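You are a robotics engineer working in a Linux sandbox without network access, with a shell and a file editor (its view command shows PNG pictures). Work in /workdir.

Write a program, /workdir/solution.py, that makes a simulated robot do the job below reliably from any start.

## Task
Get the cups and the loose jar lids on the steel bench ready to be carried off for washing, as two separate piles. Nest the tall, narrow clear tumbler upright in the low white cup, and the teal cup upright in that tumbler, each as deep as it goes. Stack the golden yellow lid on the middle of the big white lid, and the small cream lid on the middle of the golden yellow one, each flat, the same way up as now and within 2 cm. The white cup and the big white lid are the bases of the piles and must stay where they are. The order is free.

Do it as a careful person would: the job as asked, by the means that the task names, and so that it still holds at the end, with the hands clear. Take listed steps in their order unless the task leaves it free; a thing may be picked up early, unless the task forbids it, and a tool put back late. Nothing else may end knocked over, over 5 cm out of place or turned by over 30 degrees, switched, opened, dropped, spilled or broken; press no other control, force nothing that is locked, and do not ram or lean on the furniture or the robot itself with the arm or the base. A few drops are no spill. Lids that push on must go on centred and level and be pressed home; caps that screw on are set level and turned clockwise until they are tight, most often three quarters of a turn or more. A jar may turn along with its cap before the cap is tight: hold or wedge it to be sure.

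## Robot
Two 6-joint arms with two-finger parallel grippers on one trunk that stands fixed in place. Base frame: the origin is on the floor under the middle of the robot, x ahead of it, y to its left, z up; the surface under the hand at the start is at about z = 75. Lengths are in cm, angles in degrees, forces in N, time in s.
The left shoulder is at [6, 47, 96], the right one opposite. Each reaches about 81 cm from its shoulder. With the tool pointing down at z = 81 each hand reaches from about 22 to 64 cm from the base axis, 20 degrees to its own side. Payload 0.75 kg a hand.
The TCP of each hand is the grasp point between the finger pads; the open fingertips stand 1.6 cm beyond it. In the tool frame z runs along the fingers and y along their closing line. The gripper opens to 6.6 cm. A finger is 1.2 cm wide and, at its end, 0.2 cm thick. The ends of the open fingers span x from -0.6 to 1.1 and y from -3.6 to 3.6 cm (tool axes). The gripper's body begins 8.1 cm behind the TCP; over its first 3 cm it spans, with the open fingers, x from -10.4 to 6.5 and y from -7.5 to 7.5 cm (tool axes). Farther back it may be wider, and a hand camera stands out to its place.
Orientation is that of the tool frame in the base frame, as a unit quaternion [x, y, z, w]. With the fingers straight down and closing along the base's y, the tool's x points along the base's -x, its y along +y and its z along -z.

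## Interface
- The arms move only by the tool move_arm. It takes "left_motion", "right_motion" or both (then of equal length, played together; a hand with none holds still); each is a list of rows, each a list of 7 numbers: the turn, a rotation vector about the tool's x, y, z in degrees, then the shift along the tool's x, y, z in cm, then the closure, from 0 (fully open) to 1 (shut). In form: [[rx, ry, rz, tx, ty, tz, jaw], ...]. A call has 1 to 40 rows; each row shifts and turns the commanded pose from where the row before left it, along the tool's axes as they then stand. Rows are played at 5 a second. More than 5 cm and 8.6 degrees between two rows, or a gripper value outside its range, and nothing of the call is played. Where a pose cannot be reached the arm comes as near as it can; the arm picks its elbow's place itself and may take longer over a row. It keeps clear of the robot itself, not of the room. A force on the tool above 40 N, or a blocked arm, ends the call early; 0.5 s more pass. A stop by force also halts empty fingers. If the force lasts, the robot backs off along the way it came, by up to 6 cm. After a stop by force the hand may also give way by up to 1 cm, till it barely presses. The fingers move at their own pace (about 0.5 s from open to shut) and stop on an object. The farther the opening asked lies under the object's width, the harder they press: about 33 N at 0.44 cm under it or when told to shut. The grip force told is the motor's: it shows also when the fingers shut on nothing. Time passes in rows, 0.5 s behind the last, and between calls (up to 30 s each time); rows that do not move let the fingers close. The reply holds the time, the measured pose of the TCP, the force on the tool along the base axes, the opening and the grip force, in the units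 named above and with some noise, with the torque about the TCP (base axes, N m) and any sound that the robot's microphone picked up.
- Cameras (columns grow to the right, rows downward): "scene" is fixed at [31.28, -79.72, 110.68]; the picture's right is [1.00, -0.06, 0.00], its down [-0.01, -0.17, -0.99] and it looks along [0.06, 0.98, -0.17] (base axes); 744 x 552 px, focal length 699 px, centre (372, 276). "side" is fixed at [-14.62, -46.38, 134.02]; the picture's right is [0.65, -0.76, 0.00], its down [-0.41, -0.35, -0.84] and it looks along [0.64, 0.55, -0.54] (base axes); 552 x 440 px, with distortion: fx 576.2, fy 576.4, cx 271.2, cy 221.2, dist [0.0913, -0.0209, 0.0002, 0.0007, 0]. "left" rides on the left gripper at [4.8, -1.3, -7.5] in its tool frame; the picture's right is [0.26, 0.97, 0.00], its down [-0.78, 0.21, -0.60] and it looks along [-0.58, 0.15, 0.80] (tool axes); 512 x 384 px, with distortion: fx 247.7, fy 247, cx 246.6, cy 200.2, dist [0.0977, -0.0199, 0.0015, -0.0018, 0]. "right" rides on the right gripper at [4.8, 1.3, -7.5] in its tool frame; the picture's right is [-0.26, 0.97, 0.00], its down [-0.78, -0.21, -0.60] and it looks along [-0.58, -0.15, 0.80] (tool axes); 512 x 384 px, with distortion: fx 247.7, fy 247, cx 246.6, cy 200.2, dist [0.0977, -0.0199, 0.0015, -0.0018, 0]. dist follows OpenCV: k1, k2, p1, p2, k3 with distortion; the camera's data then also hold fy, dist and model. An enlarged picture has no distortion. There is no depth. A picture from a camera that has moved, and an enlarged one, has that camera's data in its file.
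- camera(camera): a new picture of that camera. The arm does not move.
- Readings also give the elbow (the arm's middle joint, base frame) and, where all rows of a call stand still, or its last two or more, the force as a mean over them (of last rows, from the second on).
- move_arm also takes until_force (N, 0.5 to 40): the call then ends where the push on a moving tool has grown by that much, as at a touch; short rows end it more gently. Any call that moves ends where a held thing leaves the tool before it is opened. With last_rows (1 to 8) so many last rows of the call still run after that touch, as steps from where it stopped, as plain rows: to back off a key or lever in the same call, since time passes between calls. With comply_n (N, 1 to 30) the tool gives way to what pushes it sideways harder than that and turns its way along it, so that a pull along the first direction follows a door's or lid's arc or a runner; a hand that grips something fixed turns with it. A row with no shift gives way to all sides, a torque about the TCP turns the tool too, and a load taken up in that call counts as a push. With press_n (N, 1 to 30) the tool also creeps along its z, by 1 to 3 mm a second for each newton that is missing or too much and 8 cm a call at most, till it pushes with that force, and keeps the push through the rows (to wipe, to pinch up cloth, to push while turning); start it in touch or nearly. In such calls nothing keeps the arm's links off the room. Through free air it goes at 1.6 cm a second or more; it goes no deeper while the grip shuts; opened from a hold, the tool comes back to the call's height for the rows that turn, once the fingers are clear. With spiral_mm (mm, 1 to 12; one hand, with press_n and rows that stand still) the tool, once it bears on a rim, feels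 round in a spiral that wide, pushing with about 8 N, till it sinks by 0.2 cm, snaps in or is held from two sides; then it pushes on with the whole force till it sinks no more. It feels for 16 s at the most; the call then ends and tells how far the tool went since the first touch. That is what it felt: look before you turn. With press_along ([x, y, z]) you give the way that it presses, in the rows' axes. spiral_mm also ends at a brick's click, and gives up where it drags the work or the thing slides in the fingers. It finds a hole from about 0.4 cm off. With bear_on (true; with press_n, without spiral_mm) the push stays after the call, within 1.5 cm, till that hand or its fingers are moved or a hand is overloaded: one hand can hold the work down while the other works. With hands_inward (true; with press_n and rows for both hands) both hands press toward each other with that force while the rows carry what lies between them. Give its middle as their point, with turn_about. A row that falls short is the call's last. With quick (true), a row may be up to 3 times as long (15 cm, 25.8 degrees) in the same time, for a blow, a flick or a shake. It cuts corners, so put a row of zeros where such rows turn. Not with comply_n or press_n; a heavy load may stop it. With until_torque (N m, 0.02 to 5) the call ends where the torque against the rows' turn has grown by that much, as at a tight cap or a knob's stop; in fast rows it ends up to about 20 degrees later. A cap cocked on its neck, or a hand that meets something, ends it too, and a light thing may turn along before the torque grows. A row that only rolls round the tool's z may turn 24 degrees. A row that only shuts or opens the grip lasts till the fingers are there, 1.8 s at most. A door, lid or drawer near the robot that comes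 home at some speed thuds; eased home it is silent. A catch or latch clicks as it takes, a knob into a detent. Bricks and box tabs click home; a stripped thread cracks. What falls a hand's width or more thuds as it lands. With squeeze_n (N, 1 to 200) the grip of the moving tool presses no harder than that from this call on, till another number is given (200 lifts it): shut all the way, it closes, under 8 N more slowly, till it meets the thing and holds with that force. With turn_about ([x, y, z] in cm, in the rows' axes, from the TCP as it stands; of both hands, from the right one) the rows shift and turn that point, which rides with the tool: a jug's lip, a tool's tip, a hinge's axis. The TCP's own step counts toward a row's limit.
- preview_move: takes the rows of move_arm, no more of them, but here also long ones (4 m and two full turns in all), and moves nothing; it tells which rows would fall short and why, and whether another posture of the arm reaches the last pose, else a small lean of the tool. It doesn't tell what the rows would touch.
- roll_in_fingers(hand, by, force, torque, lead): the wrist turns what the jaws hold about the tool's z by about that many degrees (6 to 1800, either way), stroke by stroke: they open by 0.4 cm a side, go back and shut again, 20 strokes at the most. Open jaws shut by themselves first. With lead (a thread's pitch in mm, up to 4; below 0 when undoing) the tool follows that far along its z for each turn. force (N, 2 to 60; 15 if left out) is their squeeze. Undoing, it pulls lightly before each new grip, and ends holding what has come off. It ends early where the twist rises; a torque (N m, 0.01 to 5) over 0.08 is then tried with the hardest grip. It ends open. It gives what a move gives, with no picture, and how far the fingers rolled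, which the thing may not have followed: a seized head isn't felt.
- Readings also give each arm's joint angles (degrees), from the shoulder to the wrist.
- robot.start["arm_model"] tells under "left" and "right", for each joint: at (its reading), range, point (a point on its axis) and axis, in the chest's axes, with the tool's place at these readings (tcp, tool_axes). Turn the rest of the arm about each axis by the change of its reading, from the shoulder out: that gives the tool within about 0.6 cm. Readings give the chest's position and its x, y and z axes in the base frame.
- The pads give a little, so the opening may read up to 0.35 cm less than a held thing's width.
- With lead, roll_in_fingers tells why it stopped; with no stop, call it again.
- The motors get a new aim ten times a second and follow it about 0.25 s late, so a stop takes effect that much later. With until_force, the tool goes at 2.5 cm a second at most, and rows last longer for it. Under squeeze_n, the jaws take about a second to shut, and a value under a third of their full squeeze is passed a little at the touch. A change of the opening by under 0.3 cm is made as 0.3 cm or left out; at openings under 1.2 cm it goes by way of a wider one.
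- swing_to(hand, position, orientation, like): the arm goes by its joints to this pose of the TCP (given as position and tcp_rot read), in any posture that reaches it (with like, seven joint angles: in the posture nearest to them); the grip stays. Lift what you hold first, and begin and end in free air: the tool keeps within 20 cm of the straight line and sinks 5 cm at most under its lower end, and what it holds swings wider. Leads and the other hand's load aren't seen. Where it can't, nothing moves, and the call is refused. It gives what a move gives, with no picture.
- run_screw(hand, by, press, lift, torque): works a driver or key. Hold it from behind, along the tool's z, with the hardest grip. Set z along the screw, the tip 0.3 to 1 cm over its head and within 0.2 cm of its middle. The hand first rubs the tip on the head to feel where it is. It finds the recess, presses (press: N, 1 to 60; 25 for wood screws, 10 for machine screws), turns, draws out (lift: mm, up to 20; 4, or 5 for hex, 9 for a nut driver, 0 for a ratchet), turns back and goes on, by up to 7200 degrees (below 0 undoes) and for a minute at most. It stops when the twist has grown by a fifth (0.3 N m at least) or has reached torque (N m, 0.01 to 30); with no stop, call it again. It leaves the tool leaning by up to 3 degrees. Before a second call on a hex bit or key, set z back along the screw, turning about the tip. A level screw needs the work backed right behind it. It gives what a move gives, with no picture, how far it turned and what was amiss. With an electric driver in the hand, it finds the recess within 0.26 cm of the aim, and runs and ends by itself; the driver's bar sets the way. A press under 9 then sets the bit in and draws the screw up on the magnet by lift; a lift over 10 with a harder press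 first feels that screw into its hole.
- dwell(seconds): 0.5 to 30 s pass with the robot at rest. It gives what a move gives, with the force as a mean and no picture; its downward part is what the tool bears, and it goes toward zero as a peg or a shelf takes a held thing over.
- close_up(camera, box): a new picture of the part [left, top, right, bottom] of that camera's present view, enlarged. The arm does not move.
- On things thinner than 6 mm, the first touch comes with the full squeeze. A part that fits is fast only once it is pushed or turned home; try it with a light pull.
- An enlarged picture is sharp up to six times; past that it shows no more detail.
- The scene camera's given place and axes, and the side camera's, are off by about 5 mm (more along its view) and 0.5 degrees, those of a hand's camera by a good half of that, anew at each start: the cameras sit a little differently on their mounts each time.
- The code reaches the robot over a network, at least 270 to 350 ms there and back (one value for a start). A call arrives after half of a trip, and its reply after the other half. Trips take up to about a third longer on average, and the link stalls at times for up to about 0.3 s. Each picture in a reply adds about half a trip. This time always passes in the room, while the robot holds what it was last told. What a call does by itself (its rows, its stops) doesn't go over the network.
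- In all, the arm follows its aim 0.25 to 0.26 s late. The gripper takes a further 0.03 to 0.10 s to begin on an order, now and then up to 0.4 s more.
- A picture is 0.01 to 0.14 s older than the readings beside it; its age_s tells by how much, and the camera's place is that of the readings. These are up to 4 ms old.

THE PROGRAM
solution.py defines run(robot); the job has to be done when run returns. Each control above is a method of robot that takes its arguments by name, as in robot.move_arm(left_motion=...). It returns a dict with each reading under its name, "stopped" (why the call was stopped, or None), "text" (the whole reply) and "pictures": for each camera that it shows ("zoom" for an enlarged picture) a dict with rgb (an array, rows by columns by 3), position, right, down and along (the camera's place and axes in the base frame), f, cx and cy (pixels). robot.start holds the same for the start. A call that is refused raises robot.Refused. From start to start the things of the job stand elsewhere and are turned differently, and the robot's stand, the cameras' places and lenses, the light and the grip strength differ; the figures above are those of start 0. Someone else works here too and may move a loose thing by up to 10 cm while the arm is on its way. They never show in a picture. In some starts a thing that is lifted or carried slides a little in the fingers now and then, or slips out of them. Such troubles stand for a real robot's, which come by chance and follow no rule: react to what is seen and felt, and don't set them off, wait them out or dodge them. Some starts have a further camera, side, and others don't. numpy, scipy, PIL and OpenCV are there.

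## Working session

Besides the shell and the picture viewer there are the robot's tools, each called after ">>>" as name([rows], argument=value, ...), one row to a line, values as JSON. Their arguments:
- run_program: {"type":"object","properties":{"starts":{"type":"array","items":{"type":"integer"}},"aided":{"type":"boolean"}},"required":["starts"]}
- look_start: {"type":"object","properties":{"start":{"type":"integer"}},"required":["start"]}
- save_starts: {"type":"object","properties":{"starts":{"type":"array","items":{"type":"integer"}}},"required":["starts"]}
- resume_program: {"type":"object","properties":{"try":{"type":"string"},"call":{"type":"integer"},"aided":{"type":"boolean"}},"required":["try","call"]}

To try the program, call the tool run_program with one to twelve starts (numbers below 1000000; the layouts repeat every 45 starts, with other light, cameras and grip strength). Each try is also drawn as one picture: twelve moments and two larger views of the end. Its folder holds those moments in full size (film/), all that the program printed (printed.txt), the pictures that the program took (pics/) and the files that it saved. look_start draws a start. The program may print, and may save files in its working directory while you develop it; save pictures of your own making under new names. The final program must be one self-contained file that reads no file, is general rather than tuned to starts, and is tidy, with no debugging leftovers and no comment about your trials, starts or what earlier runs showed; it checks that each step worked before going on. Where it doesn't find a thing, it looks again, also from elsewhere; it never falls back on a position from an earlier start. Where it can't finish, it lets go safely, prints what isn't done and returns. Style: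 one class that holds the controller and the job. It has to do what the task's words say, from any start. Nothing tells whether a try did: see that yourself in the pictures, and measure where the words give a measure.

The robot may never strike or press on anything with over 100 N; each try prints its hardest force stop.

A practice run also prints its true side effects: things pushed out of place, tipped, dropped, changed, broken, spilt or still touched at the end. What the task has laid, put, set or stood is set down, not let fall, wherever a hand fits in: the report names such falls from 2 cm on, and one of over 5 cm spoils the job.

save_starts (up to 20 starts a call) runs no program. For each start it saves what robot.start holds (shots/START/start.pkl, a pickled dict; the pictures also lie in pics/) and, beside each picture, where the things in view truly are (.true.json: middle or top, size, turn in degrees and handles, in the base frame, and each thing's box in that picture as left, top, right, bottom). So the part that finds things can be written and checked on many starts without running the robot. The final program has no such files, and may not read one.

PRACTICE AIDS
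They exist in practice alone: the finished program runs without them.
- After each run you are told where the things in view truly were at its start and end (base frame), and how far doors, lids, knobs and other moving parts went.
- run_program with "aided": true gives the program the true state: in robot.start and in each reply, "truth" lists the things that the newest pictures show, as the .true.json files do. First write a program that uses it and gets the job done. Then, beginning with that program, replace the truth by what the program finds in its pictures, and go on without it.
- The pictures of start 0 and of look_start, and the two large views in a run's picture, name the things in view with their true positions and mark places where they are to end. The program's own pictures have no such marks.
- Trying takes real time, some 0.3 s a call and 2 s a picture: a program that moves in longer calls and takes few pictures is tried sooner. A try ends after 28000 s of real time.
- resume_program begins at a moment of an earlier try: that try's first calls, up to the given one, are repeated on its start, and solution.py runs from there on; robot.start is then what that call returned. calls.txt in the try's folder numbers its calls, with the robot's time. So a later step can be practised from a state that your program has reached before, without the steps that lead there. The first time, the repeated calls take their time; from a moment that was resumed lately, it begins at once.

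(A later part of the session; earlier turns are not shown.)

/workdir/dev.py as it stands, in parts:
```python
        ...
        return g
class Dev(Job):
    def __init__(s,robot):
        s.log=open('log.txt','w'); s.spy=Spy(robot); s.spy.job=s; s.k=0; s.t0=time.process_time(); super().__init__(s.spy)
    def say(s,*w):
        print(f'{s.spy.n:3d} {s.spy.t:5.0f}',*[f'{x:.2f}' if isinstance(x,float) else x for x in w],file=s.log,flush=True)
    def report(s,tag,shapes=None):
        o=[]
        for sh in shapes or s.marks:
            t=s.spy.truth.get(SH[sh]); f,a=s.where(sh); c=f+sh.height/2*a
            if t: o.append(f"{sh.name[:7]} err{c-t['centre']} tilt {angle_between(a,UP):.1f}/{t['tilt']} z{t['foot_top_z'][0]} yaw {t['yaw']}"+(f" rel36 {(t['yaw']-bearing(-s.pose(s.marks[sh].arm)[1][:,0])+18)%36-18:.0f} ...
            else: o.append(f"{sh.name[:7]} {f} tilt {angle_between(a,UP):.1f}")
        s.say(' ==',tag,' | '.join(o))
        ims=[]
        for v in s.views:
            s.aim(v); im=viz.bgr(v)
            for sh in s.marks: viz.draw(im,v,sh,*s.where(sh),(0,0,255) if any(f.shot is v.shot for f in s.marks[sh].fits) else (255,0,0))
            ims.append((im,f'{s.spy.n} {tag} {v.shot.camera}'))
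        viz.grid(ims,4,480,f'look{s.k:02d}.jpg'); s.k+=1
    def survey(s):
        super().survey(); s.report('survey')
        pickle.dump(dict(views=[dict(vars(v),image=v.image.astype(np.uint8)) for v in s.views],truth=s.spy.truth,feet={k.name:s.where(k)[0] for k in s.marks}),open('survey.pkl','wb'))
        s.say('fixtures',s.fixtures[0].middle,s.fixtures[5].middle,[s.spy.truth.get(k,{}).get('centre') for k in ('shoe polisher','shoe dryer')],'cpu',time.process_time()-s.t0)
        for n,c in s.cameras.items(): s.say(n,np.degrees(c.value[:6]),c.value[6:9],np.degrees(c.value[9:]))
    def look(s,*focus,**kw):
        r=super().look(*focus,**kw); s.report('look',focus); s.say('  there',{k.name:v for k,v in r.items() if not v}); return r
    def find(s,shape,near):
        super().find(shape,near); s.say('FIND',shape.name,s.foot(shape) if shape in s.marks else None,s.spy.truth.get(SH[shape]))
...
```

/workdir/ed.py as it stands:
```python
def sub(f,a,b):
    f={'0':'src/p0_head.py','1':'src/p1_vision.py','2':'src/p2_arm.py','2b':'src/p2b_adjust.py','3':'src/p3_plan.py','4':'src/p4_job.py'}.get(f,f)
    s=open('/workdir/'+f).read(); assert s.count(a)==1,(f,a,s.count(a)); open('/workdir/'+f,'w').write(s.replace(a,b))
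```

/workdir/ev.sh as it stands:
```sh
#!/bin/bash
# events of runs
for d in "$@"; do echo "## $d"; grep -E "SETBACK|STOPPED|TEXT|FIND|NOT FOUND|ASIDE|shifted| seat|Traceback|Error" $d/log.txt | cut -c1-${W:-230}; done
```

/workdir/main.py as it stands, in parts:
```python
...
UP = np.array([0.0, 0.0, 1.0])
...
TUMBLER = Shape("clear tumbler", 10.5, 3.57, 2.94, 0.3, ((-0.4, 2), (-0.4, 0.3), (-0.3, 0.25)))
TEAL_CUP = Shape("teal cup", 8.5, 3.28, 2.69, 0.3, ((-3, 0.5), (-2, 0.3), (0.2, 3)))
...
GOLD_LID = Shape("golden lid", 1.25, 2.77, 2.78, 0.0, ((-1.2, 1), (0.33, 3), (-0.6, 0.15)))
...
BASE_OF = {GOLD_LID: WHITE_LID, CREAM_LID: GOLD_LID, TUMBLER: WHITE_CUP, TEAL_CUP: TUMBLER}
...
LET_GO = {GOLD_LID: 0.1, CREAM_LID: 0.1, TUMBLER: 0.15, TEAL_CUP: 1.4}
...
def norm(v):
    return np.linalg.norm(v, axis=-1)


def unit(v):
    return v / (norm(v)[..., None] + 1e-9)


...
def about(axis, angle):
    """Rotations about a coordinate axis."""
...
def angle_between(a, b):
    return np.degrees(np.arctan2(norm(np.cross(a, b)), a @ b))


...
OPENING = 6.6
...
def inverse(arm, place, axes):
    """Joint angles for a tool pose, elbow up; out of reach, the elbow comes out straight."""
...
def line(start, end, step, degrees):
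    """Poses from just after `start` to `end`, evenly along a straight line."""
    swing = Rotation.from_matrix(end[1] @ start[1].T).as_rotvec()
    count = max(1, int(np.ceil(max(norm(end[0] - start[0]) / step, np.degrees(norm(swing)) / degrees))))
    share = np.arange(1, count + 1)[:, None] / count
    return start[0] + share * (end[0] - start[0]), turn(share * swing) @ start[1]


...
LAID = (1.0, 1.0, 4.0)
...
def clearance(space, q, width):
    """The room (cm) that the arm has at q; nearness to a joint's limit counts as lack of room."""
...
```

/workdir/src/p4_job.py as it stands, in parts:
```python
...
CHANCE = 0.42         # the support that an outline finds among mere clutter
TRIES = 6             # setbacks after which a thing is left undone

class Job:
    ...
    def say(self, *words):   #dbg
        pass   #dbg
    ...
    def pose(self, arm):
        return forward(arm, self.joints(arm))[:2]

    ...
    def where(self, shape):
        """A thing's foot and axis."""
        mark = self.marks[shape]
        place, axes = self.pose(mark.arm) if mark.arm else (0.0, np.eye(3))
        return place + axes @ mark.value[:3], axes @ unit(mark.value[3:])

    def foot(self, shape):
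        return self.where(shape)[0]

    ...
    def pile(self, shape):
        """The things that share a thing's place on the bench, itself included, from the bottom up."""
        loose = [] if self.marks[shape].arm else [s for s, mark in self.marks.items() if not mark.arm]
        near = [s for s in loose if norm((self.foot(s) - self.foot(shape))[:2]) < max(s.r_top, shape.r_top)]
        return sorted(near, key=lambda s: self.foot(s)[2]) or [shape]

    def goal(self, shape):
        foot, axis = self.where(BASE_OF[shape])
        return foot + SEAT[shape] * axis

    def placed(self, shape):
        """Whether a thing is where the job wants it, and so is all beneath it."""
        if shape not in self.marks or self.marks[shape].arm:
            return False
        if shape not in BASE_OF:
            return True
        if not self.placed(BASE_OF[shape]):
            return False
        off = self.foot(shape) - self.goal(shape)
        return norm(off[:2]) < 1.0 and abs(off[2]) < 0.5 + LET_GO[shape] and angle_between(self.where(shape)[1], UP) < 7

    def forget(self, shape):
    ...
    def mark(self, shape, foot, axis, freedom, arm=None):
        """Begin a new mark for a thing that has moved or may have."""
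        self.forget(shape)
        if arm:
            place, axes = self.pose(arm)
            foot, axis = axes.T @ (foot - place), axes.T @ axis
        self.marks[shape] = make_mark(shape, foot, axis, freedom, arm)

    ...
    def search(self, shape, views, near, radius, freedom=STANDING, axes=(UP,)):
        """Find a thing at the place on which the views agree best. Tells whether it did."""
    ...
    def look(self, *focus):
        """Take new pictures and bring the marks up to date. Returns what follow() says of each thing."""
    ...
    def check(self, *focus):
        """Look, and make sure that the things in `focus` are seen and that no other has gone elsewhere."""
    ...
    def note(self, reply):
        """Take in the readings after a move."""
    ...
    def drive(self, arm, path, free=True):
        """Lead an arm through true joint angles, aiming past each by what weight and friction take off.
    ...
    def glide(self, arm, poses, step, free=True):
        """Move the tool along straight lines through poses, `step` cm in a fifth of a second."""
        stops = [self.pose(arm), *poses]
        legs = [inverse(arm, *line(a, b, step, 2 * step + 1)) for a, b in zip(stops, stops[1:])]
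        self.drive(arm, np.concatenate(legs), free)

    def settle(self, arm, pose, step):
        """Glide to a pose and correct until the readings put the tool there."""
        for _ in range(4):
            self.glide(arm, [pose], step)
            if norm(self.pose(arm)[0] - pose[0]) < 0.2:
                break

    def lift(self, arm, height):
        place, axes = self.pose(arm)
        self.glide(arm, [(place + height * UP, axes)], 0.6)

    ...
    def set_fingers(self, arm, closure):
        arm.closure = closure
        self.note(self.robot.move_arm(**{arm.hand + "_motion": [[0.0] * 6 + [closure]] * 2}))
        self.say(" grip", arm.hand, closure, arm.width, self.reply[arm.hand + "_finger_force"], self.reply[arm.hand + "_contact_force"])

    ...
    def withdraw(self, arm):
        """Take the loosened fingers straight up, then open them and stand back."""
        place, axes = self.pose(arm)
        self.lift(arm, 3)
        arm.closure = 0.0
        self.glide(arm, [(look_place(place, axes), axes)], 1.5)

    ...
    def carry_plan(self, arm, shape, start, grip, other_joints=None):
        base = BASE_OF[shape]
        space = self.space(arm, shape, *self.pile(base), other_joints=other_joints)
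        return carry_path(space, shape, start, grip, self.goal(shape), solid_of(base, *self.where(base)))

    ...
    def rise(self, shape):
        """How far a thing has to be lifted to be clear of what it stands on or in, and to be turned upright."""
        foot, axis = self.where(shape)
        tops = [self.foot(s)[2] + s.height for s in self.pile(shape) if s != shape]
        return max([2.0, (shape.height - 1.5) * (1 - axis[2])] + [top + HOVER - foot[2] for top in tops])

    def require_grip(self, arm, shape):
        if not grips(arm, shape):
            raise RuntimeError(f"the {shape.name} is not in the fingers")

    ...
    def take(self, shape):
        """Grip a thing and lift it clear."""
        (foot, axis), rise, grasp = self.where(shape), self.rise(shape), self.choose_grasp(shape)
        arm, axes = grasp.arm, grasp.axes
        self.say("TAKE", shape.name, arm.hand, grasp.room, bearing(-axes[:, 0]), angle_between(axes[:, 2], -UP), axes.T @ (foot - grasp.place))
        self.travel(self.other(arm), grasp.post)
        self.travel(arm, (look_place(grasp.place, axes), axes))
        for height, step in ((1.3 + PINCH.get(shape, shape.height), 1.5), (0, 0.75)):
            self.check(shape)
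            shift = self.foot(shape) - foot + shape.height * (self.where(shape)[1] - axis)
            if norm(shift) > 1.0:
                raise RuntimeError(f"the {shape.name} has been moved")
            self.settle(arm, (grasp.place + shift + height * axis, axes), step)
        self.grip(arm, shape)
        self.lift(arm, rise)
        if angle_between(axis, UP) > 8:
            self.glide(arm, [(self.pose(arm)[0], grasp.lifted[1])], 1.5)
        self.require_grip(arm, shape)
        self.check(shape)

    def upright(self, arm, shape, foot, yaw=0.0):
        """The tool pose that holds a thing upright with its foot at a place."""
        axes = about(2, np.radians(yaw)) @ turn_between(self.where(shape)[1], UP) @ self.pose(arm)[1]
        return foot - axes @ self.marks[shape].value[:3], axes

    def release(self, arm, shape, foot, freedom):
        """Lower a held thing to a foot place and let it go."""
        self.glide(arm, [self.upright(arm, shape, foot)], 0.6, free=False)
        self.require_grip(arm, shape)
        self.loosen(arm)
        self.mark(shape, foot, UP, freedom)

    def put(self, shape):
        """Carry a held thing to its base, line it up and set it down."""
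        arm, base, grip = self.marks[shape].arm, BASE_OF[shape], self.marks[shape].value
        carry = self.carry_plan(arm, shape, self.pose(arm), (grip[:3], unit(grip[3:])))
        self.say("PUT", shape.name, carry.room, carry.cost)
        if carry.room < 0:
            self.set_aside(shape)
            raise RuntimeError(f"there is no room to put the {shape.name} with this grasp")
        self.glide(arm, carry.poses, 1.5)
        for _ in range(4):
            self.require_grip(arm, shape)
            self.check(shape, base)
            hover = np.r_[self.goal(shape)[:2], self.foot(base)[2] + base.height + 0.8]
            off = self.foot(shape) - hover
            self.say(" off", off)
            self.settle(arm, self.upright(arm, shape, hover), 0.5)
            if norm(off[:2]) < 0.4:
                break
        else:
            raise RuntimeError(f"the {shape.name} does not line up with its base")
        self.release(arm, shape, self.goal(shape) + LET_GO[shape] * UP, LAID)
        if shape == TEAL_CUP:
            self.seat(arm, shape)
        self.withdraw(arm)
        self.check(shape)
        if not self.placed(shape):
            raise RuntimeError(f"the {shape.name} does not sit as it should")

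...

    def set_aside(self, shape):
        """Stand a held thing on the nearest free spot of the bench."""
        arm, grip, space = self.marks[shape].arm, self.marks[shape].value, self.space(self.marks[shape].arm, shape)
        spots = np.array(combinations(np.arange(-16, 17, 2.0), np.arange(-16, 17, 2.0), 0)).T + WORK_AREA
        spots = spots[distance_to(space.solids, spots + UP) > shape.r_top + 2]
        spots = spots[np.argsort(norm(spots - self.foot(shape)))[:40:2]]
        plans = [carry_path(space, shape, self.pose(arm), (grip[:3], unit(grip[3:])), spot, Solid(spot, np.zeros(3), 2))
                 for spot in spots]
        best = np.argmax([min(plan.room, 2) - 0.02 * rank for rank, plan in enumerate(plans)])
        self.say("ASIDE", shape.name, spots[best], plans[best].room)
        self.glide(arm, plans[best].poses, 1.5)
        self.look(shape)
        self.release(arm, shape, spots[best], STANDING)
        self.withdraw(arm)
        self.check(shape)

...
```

```bash
cd /workdir && ./ev.sh runs/012*; for s in 20 53; do echo "#### $s"; awk '/TAKE teal/{p=1} p' runs/012_start$s/log.txt | grep -v follow | cut -c1-330; done
```

```text
## runs/012_start20
147   246  seat 1.09
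155   257  seat 1.20
163   268  seat 1.22
## runs/012_start28
190   303  seat 1.06
198   314  seat -0.05
## runs/012_start45
152   265  seat 0.04
## runs/012_start46
 98   177 SETBACK the clear tumbler is not seen where it should be
109   186 FIND clear tumbler [ 50.11 -13.97  75.07] {'name': 'tooth glass', 'centre': [50.5, -14.1, 80.3], 'size': [7.2, 6.8, 10.5], 'yaw': 174.0, 'tilt': 0, 'foot_top_z': [75.0, 85.5]}
172   280  seat 0.03
## runs/012_start47
150   257  seat -0.07
## runs/012_start48
147   250  seat 1.11
155   262  seat -0.03
## runs/012_start53
151   267  seat 1.31
159   279  seat 1.31
167   291  seat 1.23
## runs/012_start60
148   257  seat -0.05
#### 20
117   202 TAKE teal cup right 3.00 12.67 10.02 [1.32 2.98 7.7 ]
117   202  travel left [ 28.   19.8 107. ] 6.00
118   208   drive left 10 [-0.04  0.    0.07] [ 0.03 -0.06  0.03] [-2.9, -1.0, -3.1] 6.58
118   208  travel right [51.54 -7.92 91.73] 3.54
119   213   drive right 21 [0.01 0.05 0.46] [ 0.02 -0.01  0.22] [-6.6, -5.0, -2.6] 6.58
123   213  == look teal cu err[-0.13 -0.4  -0.05] tilt 0.1/0 z75.0 yaw -133.0
123   213   there {}
124   218   drive right 7 [-0.05  0.02  0.07] [ 0.02 -0.02  0.08] [-4.6, -4.6, -1.8] 6.58
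128   218  == look teal cu err[-0.14 -0.41 -0.05] tilt 0.1/0 z75.0 yaw -133.0
128   218   there {}
129   223   drive right 8 [-0.01  0.08  0.15] [ 0.03 -0.03  0.06] [-9.0, -9.0, -2.0] 6.58
130   225  grip right 1.00 0.22 25.90 [-7.4, -7.1, -0.4]
131   227   drive right 7 [-0.02 -0.01 -0.58] [ 0.04 -0.05  0.01] [7.3, 6.3, -4.3] 0.20
135   227  == look teal cu err[-0.16 -0.38 -0.09] tilt 2.1/2 z76.2 yaw -130.0 rel36 2 w0.2 grip[1.46 2.58 7.93]
135   227   there {}
135   227 PUT teal cup 3.00 0.00
136   236   drive right 24 [-0.01  0.06  0.  ] [ 0.04 -0.05  0.19] [2.0, 3.9, -1.5] 0.20
140   236  == look teal cu err[-0.27 -0.11  0.  ] tilt 0.4/0 z87.4 yaw -130.0 rel36 2 w0.2 grip[1.43 2.52 7.89] | clear t err[-0.24 -0.16 -0.03] tilt 0.1/0 z75.4 yaw 100.0
140   236   there {}
140   236  off [-0.02  0.02  0.74]
141   241   drive right 5 [-0.02 -0.07  0.09] [ 0.05 -0.07  0.19] [-1.5, -2.5, -2.9] 0.20
142   245   drive right 15 [ 0.06 -0.01  0.13] [ 0.05 -0.04  0.16] [-1.5, -3.1, -1.8] 0.20
143   246  grip right 0.71 1.90 0.10 [1.6, 3.0, 0.0]
147   246  == look teal cu err[-0.23 -0.13 -0.02] tilt 0.7/0 z79.8 yaw -130.0
147   246   there {}
147   246  seat 1.09
148   250  grip right 1.00 0.19 25.70 [-1.1, -1.5, -0.2]
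149   254   drive right 14 [-0.07 -0.14 -0.1 ] [ 0.05 -0.04  0.16] [-0.3, -0.7, -1.8] 0.19
150   256   drive right 5 [0.1  0.09 0.18] [ 0.05 -0.04  0.16] [4.2, 7.1, 1.3] 0.19
151   257  grip right 0.71 1.90 0.10 [-1.4, -2.6, -1.8]
155   257  == look teal cu err[-0.31 -0.17 -0.02] tilt 0.2/1 z79.9 yaw -149.0
155   257   there {}
155   257  seat 1.20
156   261  grip right 1.00 0.19 26.50 [-0.9, -1.3, -0.2]
157   265   drive right 14 [-0.11 -0.06 -0.07] [ 0.05 -0.04  0.16] [1.4, 3.8, -1.8] 0.19
158   267   drive right 5 [-0.03  0.03  0.06] [ 0.05 -0.04  0.16] [3.6, 6.3, -0.2] 0.19
159   268  grip right 0.71 1.90 0.00 [0.4, 2.0, -3.0]
163   268  == look teal cu err[-0.33 -0.14  0.01] tilt 0.4/1 z79.9 yaw -167.0
163   268   there {}
163   268  seat 1.22
164   272  grip right 1.00 0.20 26.00 [4.0, 3.8, -0.3]
165   276   drive right 14 [-0.02 -0.12 -0.14] [ 0.05 -0.04  0.16] [2.1, 1.3, -2.5] 0.19
166   278   drive right 5 [-0.05  0.09 -0.  ] [ 0.05 -0.04  0.16] [2.1, 3.6, -0.6] 0.19
167   279  grip right 0.71 1.90 0.00 [3.0, 4.8, -1.5]
168   281   drive right 8 [-0.08 -0.03  0.02] [ 0.05 -0.04  0.16] [-2.1, -3.6, -3.5] 1.90
169   284   drive right 7 [-0.04 -0.   -0.02] [ 0.08 -0.04  0.15] [1.3, 2.7, -1.5] 6.59
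173   284  == look teal cu err[-0.26 -0.04  0.06] tilt 0.2/0 z80.0 yaw 175.0
173   284   there {}
173   284  travel right [ 28. -34. 107.] 6.00
175   299   drive right 54 [ 0.08 -0.05  0.16] [ 0.09 -0.04  0.16] [3.6, 0.0, 2.5] 6.59
175   299  travel left [ 28.    25.54 107.  ] 6.00
176   301   drive left 8 [-0.03  0.15 -0.09] [ 0.04 -0.06  0.01] [-1.8, 3.6, -2.6] 6.58
180   301  == look cream l err[ 0.01 -0.35  0.02] tilt 0.4/0 z77.6 yaw 75.0 | teal cu err[-0.27 -0.1   0.04] tilt 0.1/0 z80.0 yaw 175.0
180   301   there {}
180   301 cpu 89.16
180   301 scene [0. 0. 0. 0. 0. 0.] [ 0.79 -0.78 -0.13] [ 0.18 -0.22  0.24]
180   301 right [-1.04  0.03 -0.38  0.91  2.87 -0.22] [ 0.2   0.08 -0.37] [0.09 0.05 0.01]
180   301 left [-1.22  0.13 -0.16  1.62 -1.25  0.68] [ 0.34  0.   -0.16] [0.14 0.18 0.  ]
180   301 side [0. 0. 0. 0. 0. 0.] [1.05 0.44 0.05] [0.22 0.23 0.71]
#### 53
117   214 TAKE teal cup right 3.00 52.82 39.93 [5.01 2.98 6.19]
117   214  travel left [ 28.    21.93 107.  ] 6.00
118   220   drive left 5 [-0.06  0.    0.25] [-0.04  0.02  0.09] [1.5, -1.6, 3.7] 6.58
118   220  travel right [ 59.66 -10.04  90.79] 5.74
119   225   drive right 18 [0.01 0.15 0.15] [-0.02  0.09  0.06] [12.0, 5.4, 1.0] 6.58
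123   225  == look teal cu err[-0.4  -0.55 -0.05] tilt 0.1/0 z75.0 yaw -30.0
123   225   there {}
124   230   drive right 7 [-0.22 -0.02  0.2 ] [-0.02  0.05  0.01] [-3.9, -2.9, -1.4] 6.58
125   232   drive right 4 [-0.04 -0.04  0.32] [ 0.05  0.05 -0.05] [-18.4, -9.7, -1.9] 6.58
126   234   drive right 4 [-0.01 -0.08 -0.23] [ 0.06  0.06 -0.14] [-1.0, -0.2, -1.9] 6.58
127   236   drive right 4 [ 0.09 -0.13 -0.09] [ 0.06  0.09 -0.07] [-12.5, -7.8, -4.0] 6.58
131   236  == look teal cu err[-0.39 -0.54 -0.05] tilt 0.1/0 z75.0 yaw -30.0
131   236   there {'white lid': None}
132   241   drive right 8 [0.07 0.02 0.13] [ 0.04  0.12 -0.05] [0.1, -0.5, -1.8] 6.57
133   243  grip right 1.00 0.68 32.90 [8.7, 4.3, 0.7]
134   245   drive right 7 [ 0.02  0.08 -0.16] [ 0.02  0.12 -0.08] [-14.6, -9.6, -3.2] 0.61
138   245  == look teal cu err[-0.44 -0.55 -0.04] tilt 3.9/4 z76.4 yaw -31.0 rel36 -12 w0.61 grip[5.01 2.5  6.61]
138   245   there {'white lid': None}
138   245 PUT teal cup 3.00 0.06
139   254   drive right 25 [-0.02 -0.02 -0.07] [ 0.01  0.09 -0.04] [2.1, 0.6, -2.8] 0.60
143   254  == look teal cu err[-0.33 -0.29  0.02] tilt 0.6/1 z87.1 yaw -16.0 rel36 -10 w0.6 grip[4.99 2.49 6.78] | clear t err[-0.37 -0.38 -0.07] tilt 0.1/0 z75.4 yaw 3.0
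143   254   there {}
143   254  off [0.08 0.09 0.49]
144   260   drive right 5 [ 0.02 -0.2  -0.06] [ 0.01  0.1  -0.01] [-5.4, -4.4, -4.5] 0.60
145   262   drive right 4 [ 0.05 -0.06  0.04] [0.01 0.16 0.  ] [-3.5, -1.7, -2.1] 0.60
146   266   drive right 15 [0.01 0.07 0.16] [-0.01  0.18 -0.01] [-1.5, 0.2, -0.5] 0.60
147   267  grip right 0.65 2.30 0.10 [-2.4, -2.7, -1.8]
151   267  == look teal cu err[-0.48 -0.2   0.06] tilt 0.2/0 z79.9 yaw -16.0
151   267   there {}
151   267  seat 1.31
152   272  grip right 1.00 0.52 32.70 [-2.9, -0.6, -0.3]
153   276   drive right 14 [-0.11 -0.17 -0.32] [-0.01  0.18 -0.01] [-7.6, -4.7, -5.4] 0.49
154   278   drive right 4 [ 0.04 -0.03  0.02] [-0.01  0.18 -0.01] [2.9, 2.4, -1.5] 0.49
155   279  grip right 0.67 2.20 0.00 [-0.1, -0.6, -2.3]
159   279  == look teal cu err[-0.48 -0.27  0.06] tilt 0.4/0 z79.9 yaw -2.0
159   279   there {}
159   279  seat 1.31
160   284  grip right 1.00 0.47 33.30 [-0.6, -1.7, -0.3]
161   288   drive right 14 [ 0.05 -0.06 -0.14] [-0.01  0.18 -0.01] [2.4, 0.8, -1.9] 0.45
162   290   drive right 5 [ 0.14 -0.01  0.01] [-0.01  0.18 -0.01] [1.4, 0.2, -2.5] 0.45
163   291  grip right 0.67 2.16 0.00 [-5.5, -2.7, -2.8]
167   291  == look teal cu err[-0.5  -0.37 -0.02] tilt 0.4/0 z79.9 yaw 17.0
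167   291   there {}
167   291  seat 1.23
168   296  grip right 1.00 0.45 32.80 [-0.7, -0.4, 0.0]
169   300   drive right 14 [-0.09 -0.08 -0.17] [-0.01  0.18 -0.01] [-9.8, -6.5, -4.4] 0.45
170   302   drive right 5 [ 0.04  0.02 -0.18] [-0.01  0.18 -0.01] [-0.3, -3.1, -1.8] 0.45
171   304  grip right 0.67 2.15 0.10 [6.0, 3.4, -0.4]
172   306   drive right 8 [-0.02  0.   -0.1 ] [-0.01  0.18 -0.01] [-7.4, -5.5, -5.5] 2.15
173   308   drive right 7 [ 0.02  0.22 -0.08] [-0.    0.18  0.02] [11.7, 8.2, 2.5] 6.60
177   308  == look teal cu err[-0.54 -0.44 -0.05] tilt 0.4/0 z79.9 yaw 33.0
177   308   there {}
177   308  travel right [ 28. -34. 107.] 6.00
178   317   drive right 22 [0.09 0.04 0.13] [-0.01  0.11  0.04] [4.3, -0.8, 1.8] 6.60
178   317  travel left [ 28.    25.51 107.  ] 6.00
179   320   drive left 9 [-0.12  0.   -0.28] [-0.03  0.02  0.01] [-2.6, 2.0, -8.1] 6.58
183   320  == look cream l err[-0.49 -0.43  0.03] tilt 0.6/0 z77.6 yaw 90.0 | teal cu err[-0.59 -0.47 -0.06] tilt 0.4/0 z79.9 yaw 33.0
183   320   there {}
183   320 cpu 85.35
183   320 scene [0. 0. 0. 0. 0. 0.] [-1.07  0.16 -0.07] [-0.08 -0.11  0.52]
183   320 right [ 0.25  0.2   0.46 -2.97  1.44  3.06] [ 0.04 -0.22  0.01] [-0.18  0.23 -0.07]
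183   320 left [-0.5   0.05  0.15 -0.45 -0.43 -6.01] [-0.2 -0.   0.2] [ 0.23 -0.03  0.08]
183   320 side [0. 0. 0. 0. 0. 0.] [-0.98 -0.22 -0.16] [-0.14 -0.07  0.67]
```

```bash
cd /workdir && sed -n 138,152p runs/012_start20/calls.txt | cut -c1-200; sed -n 144,154p runs/012_start53/calls.txt | cut -c1-200; ls runs/012_start20 runs/012_start20/pics | head -60; cp solution.py old/stub.py
cat > solution.py <<'EOF'
import numpy as np
from scipy.spatial.transform import Rotation as R
def run(robot):
    def rep(tag):
        r=robot.camera(camera='scene'); T={t['name']:t for t in r['truth']}
        print(tag,[(k[:5],T[k]['centre'],T[k]['yaw'],T[k]['tilt']) for k in ('tooth glass','rinsing cup') if k in T])
    r=robot.move_arm(right_motion=[[0]*6+[1.0]]*2); rep('grip')
    for i in range(8):
        A=R.from_quat(r['right_tcp_rot']).as_matrix(); d=A.T@np.array([0,0,0.6])
        r=robot.move_arm(right_motion=[[0,0,0,*map(float,d),1.0],[0]*6+[1.0]]); rep(f"up {r['right_position']} {r['t']}")
    for i in range(3):
        robot.dwell(seconds=3); rep('wait')
EOF
```

```text
138 236.4 s close_up
139 236.9 s close_up
140 237.4 s close_up
141 240.9 s move_arm
142 244.7 s move_arm
143 246.1 s move_arm
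144 246.4 s close_up
145 246.8 s close_up
146 247.3 s close_up
147 247.7 s close_up
148 250.3 s move_arm
149 253.9 s move_arm
150 255.7 s move_arm
151 256.9 s move_arm
152 257.2 s close_up
144 260.0 s move_arm
145 261.8 s move_arm
146 265.7 s move_arm
147 267.2 s move_arm
148 267.6 s close_up
149 268.2 s close_up
150 268.8 s close_up
151 269.4 s close_up
152 272.3 s move_arm
153 276.0 s move_arm
154 277.7 s move_arm
runs/012_start20:
calls.txt
film
film.png
log.txt
look00.jpg
look01.jpg
look02.jpg
look03.jpg
look04.jpg
look05.jpg
look06.jpg
look07.jpg
look08.jpg
look09.jpg
look10.jpg
look11.jpg
look12.jpg
look13.jpg
look14.jpg
look15.jpg
look16.jpg
look17.jpg
look18.jpg
look19.jpg
look20.jpg
look21.jpg
look22.jpg
look23.jpg
look24.jpg
pics
printed.txt
solution.py
stats.pkl
survey.pkl

runs/012_start20/pics:
000_left.json
000_left.png
000_right.json
000_right.png
000_scene.json
000_scene.png
000_side.json
000_side.png
006_scene.json
006_scene.png
007_right.json
007_right.png
008_left.json
008_left.png
009_side.json
009_side.png
011_right.json
011_right.png
014_right.json
014_right.png
016_right.json
016_right.png
019_left.json
```

>>> resume_program(try="012_start20", call=147, aided=true)

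```text
start 20: the program ran to its end; ended at 276 s after 24 calls; force stops 0; side effects: rinse cup is still touched; picture: runs/013_start20/film.png
truly, at the start (base frame, cm): tooth glass middle [54.6, -16.1, 80.3], turned 103.0 degrees; weighing cup middle [32.1, -15.4, 78.0], turned -96.0 degrees; rinsing cup middle [51.9, -4.4, 79.3], turned -133.0 degrees; day cream lid middle [49.0, 5.0, 75.6], turned 90.0 degrees; night cream lid middle [37.0, 7.0, 75.6], turned 90.0 degrees; eye balm lid middle [45.0, 15.0, 75.6], turned 90.0 degrees; right trainer middle [41.0, -76.9, 81.0], turned -180.0 degrees; left trainer middle [43.0, -65.0, 81.0], turned 180.0 degrees; shoe polisher switch middle [53.5, 28.0, 85.0], slid to 0.0 (shut 0.0, open 2.2); polishing brush middle [63.0, 9.3, 87.0], turned to -0.0 degrees (shut 0.0, open 360.0); catch jug middle [38.5, -100.0, 80.5], turned -90.0 degrees; shoe polisher middle [63.0, 24.0, 85.0], turned -90.0 degrees; spin dryer lid middle [59.8, -100.0, 105.7], turned to -0.0 degrees (shut 0.0, open 95.0); spin dryer middle [56.9, -100.0, 90.0], turned -90.0 degrees; shoe dryer start button middle [64.7, -47.0, 89.0], slid to -0.0 (shut 0.0, open 0.3)
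truly, at the end (base frame, cm): tooth glass middle [31.6, -15.9, 80.7], turned 98.0 degrees; weighing cup middle [31.9, -15.6, 78.0], turned -97.0 degrees; rinsing cup middle [31.8, -15.6, 88.3], turned -131.0 degrees; day cream lid middle [36.8, 6.9, 76.9], turned 90.0 degrees; night cream lid middle [36.9, 6.8, 75.6], turned 90.0 degrees; eye balm lid middle [36.9, 6.9, 78.2], turned 75.0 degrees; shoe polisher switch middle [53.5, 28.0, 85.0], slid to 0.0 (shut 0.0, open 2.2); shoe dryer middle [53.5, -37.0, 87.5], turned -90.0 degrees; polishing brush middle [63.0, 9.3, 87.0], turned to -0.0 degrees (shut 0.0, open 360.0); shoe polisher middle [63.0, 24.0, 85.0], turned -90.0 degrees; shoe dryer start button middle [64.7, -47.0, 89.0], slid to -0.0 (shut 0.0, open 0.3)
truly, parts that move: shoe polisher switch slides from 0 (shut) to 22 (open) mm: 0 at the start, 0 to 0 on the way, 0 at the end; polishing brush turns from 0 (shut) to 360 (open) degrees: -0 at the start, -0 to -0 on the way, -0 at the end; spin dryer lid turns from 0 (shut) to 95 (open) degrees: -0 at the start, -0 to -0 on the way, -0 at the end; shoe dryer start button slides from 0 (shut) to 3 (open) mm: -0 at the start, -0 to -0 on the way, -0 at the end
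grip [('tooth', [32.0, -15.4, 80.7], 99.0, 0), ('rinsi', [32.0, -15.3, 84.1], -130.0, 0)]
up [32.4, -17.64, 88.19] 250.9 [('tooth', [31.8, -15.6, 80.7], 99.0, 0), ('rinsi', [31.8, -15.6, 84.1], -131.0, 1)]
up [32.3, -17.75, 88.27] 252.6 [('tooth', [31.7, -15.8, 80.7], 99.0, 1), ('rinsi', [31.7, -15.8, 84.2], -131.0, 2)]
up [32.27, -17.84, 88.88] 254.2 [('tooth', [31.6, -15.9, 80.7], 98.0, 0), ('rinsi', [31.6, -15.8, 84.8], -131.0, 2)]
up [32.28, -17.83, 89.44] 255.8 [('tooth', [31.6, -15.9, 80.7], 98.0, 0), ('rinsi', [31.7, -15.8, 85.3], -130.0, 2)]
up [32.31, -17.79, 90.13] 257.5 [('tooth', [31.6, -15.9, 80.7], 98.0, 0), ('rinsi', [31.7, -15.8, 86.0], -131.0, 2)]
up [32.26, -17.81, 90.66] 259.1 [('tooth', [31.6, -15.9, 80.7], 98.0, 0), ('rinsi', [31.6, -15.8, 86.6], -130.0, 2)]
up [32.25, -17.84, 91.24] 260.7 [('tooth', [31.6, -15.9, 80.7], 98.0, 0), ('rinsi', [31.6, -15.8, 87.2], -131.0, 2)]
up [32.24, -17.84, 91.85] 262.4 [('tooth', [31.6, -15.9, 80.7], 98.0, 0), ('rinsi', [31.6, -15.8, 87.8], -131.0, 2)]
wait [('tooth', [31.6, -15.9, 80.7], 98.0, 0), ('rinsi', [31.7, -15.7, 88.0], -131.0, 1)]
wait [('tooth', [31.6, -15.9, 80.7], 98.0, 0), ('rinsi', [31.8, -15.7, 88.1], -131.0, 1)]
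wait [('tooth', [31.6, -15.9, 80.7], 98.0, 0), ('rinsi', [31.8, -15.6, 88.3], -131.0, 1)]
```

>>> resume_program(try="012_start53", call=151, aided=true)

```text
start 53: the program ran to its end; ended at 300 s after 24 calls; force stops 0; side effects: rinse cup is still touched; picture: runs/014_start53/film.png
truly, at the start (base frame, cm): tooth glass middle [49.0, -11.3, 80.3], turned 0.0 degrees; weighing cup middle [36.6, -10.1, 78.0], turned -72.0 degrees; rinsing cup middle [59.7, -5.0, 79.3], turned -30.0 degrees; day cream lid middle [49.0, 0.0, 75.6], turned 90.0 degrees; night cream lid middle [37.0, 2.0, 75.6], turned 90.0 degrees; eye balm lid middle [45.0, 10.0, 75.6], turned 90.0 degrees; shoe polisher switch middle [53.5, 23.0, 85.0], slid to 0.0 (shut 0.0, open 2.2); polishing brush middle [63.0, 4.3, 87.0], turned to -0.0 degrees (shut 0.0, open 360.0); shoe polisher middle [63.0, 19.0, 85.0], turned -90.0 degrees
truly, at the end (base frame, cm): tooth glass middle [36.7, -10.4, 80.7], turned -1.0 degrees; weighing cup middle [36.6, -10.1, 78.0], turned -71.0 degrees; rinsing cup middle [36.7, -10.2, 88.0], turned -21.0 degrees; day cream lid middle [37.1, 2.0, 76.9], turned 90.0 degrees; night cream lid middle [37.0, 2.0, 75.6], turned 90.0 degrees; eye balm lid middle [37.1, 2.0, 78.2], turned 90.0 degrees; polishing brush middle [63.0, 4.3, 87.0], turned to -0.0 degrees (shut 0.0, open 360.0); shoe polisher switch middle [53.5, 23.0, 85.0], slid to 0.0 (shut 0.0, open 2.2); left ankle boot middle [37.0, 52.0, 84.3], turned 90.0 degrees; shoe polisher middle [63.0, 19.0, 85.0], turned -90.0 degrees; shoe dryer middle [53.5, -42.0, 87.5], turned -90.0 degrees; dehumidifier switch middle [56.5, 55.0, 108.0], slid to 0.0 (shut 0.0,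 open 2.0)
truly, parts that move: shoe polisher switch slides from 0 (shut) to 22 (open) mm: 0 at the start, 0 to 0 on the way, 0 at the end; polishing brush turns from 0 (shut) to 360 (open) degrees: -0 at the start, -0 to -0 on the way, -0 at the end; dehumidifier switch slides from 0 (shut) to 20 (open) mm: 0 at the start, 0 to 0 on the way, 0 at the end
grip [('tooth', [36.8, -10.0, 80.7], 0.0, 0), ('rinsi', [36.8, -10.1, 84.2], -19.0, 0)]
up [39.78, -11.41, 89.29] 273.0 [('tooth', [36.7, -10.1, 80.7], -1.0, 0), ('rinsi', [36.7, -10.1, 84.2], -19.0, 0)]
up [39.75, -11.51, 89.3] 274.9 [('tooth', [36.7, -10.2, 80.7], -1.0, 0), ('rinsi', [36.7, -10.2, 84.2], -20.0, 0)]
up [39.6, -11.62, 89.47] 276.7 [('tooth', [36.6, -10.4, 80.8], -1.0, 0), ('rinsi', [36.6, -10.4, 84.4], -20.0, 1)]
up [39.54, -11.67, 89.98] 278.6 [('tooth', [36.5, -10.5, 81.3], -1.0, 0), ('rinsi', [36.5, -10.4, 84.9], -20.0, 1)]
up [39.49, -11.68, 90.6] 280.6 [('tooth', [36.5, -10.5, 81.9], -2.0, 0), ('rinsi', [36.5, -10.5, 85.5], -20.0, 1)]
up [39.58, -11.63, 91.47] 282.4 [('tooth', [36.7, -10.4, 80.7], -1.0, 0), ('rinsi', [36.6, -10.3, 86.4], -20.0, 1)]
up [39.67, -11.57, 91.97] 284.4 [('tooth', [36.7, -10.4, 80.7], -1.0, 0), ('rinsi', [36.7, -10.3, 86.8], -21.0, 1)]
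up [39.58, -11.68, 92.64] 286.2 [('tooth', [36.7, -10.4, 80.7], -1.0, 0), ('rinsi', [36.6, -10.4, 87.5], -21.0, 1)]
wait [('tooth', [36.7, -10.4, 80.7], -1.0, 0), ('rinsi', [36.7, -10.3, 87.7], -21.0, 1)]
wait [('tooth', [36.7, -10.4, 80.7], -1.0, 0), ('rinsi', [36.7, -10.2, 87.9], -21.0, 1)]
wait [('tooth', [36.7, -10.4, 80.7], -1.0, 0), ('rinsi', [36.7, -10.2, 88.0], -21.0, 1)]
```

```bash
cd /workdir && cp old/stub.py solution.py && rm -rf src_v3 && cp -r src src_v3 && python3 - <<'EOF'
from ed import sub
s=open('src/p4_job.py').read()
a=s.index('    def put(self, shape):'); b=s.index('    def set_aside(self, shape):')
s=s[:a]+'''    def hover(self, shape):
        """Where a thing's foot is lined up before it is lowered."""
        base = BASE_OF[shape]
        return np.r_[self.goal(shape)[:2], self.foot(base)[2] + base.height + 0.8]

    def line_up(self, arm, shape):
        """Correct a held thing's place until the pictures show it centred over its base."""
        for _ in range(4):
            self.require_grip(arm, shape)
            self.check(shape, BASE_OF[shape])
            off = self.foot(shape) - self.hover(shape)
            self.say(" off", off)
            self.settle(arm, self.upright(arm, shape, self.hover(shape)), 0.5)
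            if norm(off[:2]) < 0.4:
                return
        raise RuntimeError(f"the {shape.name} does not line up with its base")

    def put(self, shape):
        """Carry a held thing to its base, line it up and set it down."""
        arm, grip = self.marks[shape].arm, self.marks[shape].value
        carry = self.carry_plan(arm, shape, self.pose(arm), (grip[:3], unit(grip[3:])))
        self.say("PUT", shape.name, carry.room, carry.cost)
        if carry.room < 0:
            self.set_aside(shape)
            raise RuntimeError(f"there is no room to put the {shape.name} with this grasp")
        self.glide(arm, carry.poses, 1.5)
        for tries_left in reversed(range(5)):
            self.line_up(arm, shape)
            self.release(arm, shape, self.goal(shape) + LET_GO[shape] * UP, LAID)
            if not (shape == TEAL_CUP and self.caught(shape) and tries_left):
                break
            self.draw_out(arm, shape)
        self.withdraw(arm)
        self.check(shape)
        if not self.placed(shape):
            raise RuntimeError(f"the {shape.name} does not sit as it should")

    def caught(self, shape):
        """Look whether a cup that was just let go has caught high in its base."""
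        self.mark(shape, self.goal(shape) + LET_GO[shape] / 2 * UP, UP, LAID)
        seen = self.look(shape)[shape]
        self.say(" seat", self.over_seat(shape))
        return seen and self.placed(shape) and self.over_seat(shape) > SEATED

    def draw_out(self, arm, shape):
        """Draw a caught cup out of its base and turn it, so that the two meet differently."""
        self.grip(arm, shape)
        self.ease_off(arm, shape, BASE_OF[shape])
        space, hover = self.space(arm, *self.pile(BASE_OF[shape]), shape), self.hover(shape)
        turned = max((self.upright(arm, shape, hover, yaw) for yaw in (18, -18)),
                     key=lambda pose: clearance(space, inverse(arm, *pose), OPENING))
        self.glide(arm, [self.upright(arm, shape, hover), turned], 0.6)

    def ease_off(self, arm, shape, outer):
        """Lift a gripped cup a little and see that the one it stood in stays behind; it may cling for a while."""
        (place, axes), foot, rest = self.pose(arm), self.foot(shape), self.foot(outer)
        self.settle(arm, (place + 1.2 * UP, axes), 0.4)
        for _ in range(8):
            self.note(self.robot.dwell(seconds=3))
            self.mark(outer, rest + 0.5 * UP, UP, LAID)
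            seen = self.look(shape, outer)[outer]
            self.say(" ease", seen, self.foot(outer) - rest)
            if seen and self.foot(outer)[2] < rest[2] + 0.4:
                return
        self.release(arm, shape, foot, LAID)
        self.mark(outer, rest, UP, LAID)
        raise RuntimeError(f"the {outer.name} clings to the {shape.name}")

'''+s[b:]
open('src/p4_job.py','w').write(s)
sub('4','''    def placed(self, shape):
        """Whether a thing is where the job wants it, and so is all beneath it."""''','''    def over_seat(self, shape):
        return (self.foot(shape) - self.goal(shape))[2]

    def placed(self, shape):
        """Whether a thing stands straight in or on its base, and so does all beneath it."""''')
sub('4','''        off = self.foot(shape) - self.goal(shape)
        return norm(off[:2]) < 1.0 and abs(off[2]) < 0.5 + LET_GO[shape] and angle_between(self.where(shape)[1], UP) < 7
''','''        foot, axis = self.where(shape)
        return (norm((foot - self.goal(shape))[:2]) < 1.0 and angle_between(axis, UP) < 7
                and abs(self.over_seat(shape)) < SEATED + LET_GO[shape])
''')
sub('4','''TRIES = 6 ''','''SEATED = 0.5          # how far over its seat a thing may be seen and yet be home (cm)
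TRIES = 6 ''')
sub('4','''        self.grip(arm, shape)
        self.lift(arm, rise)
''','''        beneath = self.pile(shape)[:-1]
        self.grip(arm, shape)
        if shape == TEAL_CUP and TUMBLER in beneath:
            self.ease_off(arm, shape, TUMBLER)
        self.lift(arm, rise)
''')
EOF
cat > dev_cfg.py <<'EOF'
# start -> options
CFG={}
for s in (20,53,48,28,65,98,93,73): CFG[s]=dict(cups=True)
EOF
python3 - <<'EOF'
import sys; sys.path.insert(0,'/workdir')
from ed import sub
sub('dev.py','''class Dev(Job):
    def __init__(s,robot):
''','''import re
from dev_cfg import CFG
class Dev(Job):
    def next_thing(s):
        if s.cfg.get('cups'): s.setbacks[GOLD_LID]=99
        if s.cfg.get('lids'): s.setbacks[TUMBLER]=99
        return super().next_thing()
    def put(s,shape):
        d=s.cfg.get('drop')
        if d and d[0] in shape.name:
            s.cfg['drop']=None; _,share,tilt,dz=d[:4]
            arm,grip=s.marks[shape].arm,s.marks[shape].value
            carry=s.carry_plan(arm,shape,s.pose(arm),(grip[:3],unit(grip[3:])))
            stops=[s.pose(arm),*carry.poses]
            q=np.concatenate([inverse(arm,*line(a,b,1.5,4)) for a,b in zip(stops,stops[1:])])
            q=q[:max(1,int(share*len(q)))]; s.drive(arm,q)
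            if tilt or dz:
                p,A=s.pose(arm); s.glide(arm,[(p+dz*UP,A@about(d[4] if len(d)>4 else 1,np.radians(tilt)))],1.5)
            s.say('DROP',shape.name,*s.where(shape))
            s.set_fingers(arm,0.0); s.set_fingers(arm,1.0)
            raise RuntimeError('dev drop')
        super().put(shape)
    def __init__(s,robot):
        m=re.search(r'start(\\d+)',os.getcwd()); s.cfg=dict(CFG.get(int(m[1]),{})) if m else {}
        if s.cfg.get('noside'): robot.start['pictures'].pop('side',None)
''')
sub('dev.py',"super().__init__(s.spy)","super().__init__(s.spy); s.say('CFG',os.getcwd(),s.cfg,list(s.cameras))")
sub('ev.sh','SETBACK|','CFG|DROP| ease|SETBACK|')
EOF
python3 build.py && python3 -c "import dev"; head -3 runs/012_start20/printed.txt; ls runs/012_start*/pics/000_side.png
```

```text
runs/012_start20/pics/000_side.png
runs/012_start28/pics/000_side.png
runs/012_start45/pics/000_side.png
runs/012_start46/pics/000_side.png
runs/012_start47/pics/000_side.png
runs/012_start48/pics/000_side.png
runs/012_start53/pics/000_side.png
runs/012_start60/pics/000_side.png
```

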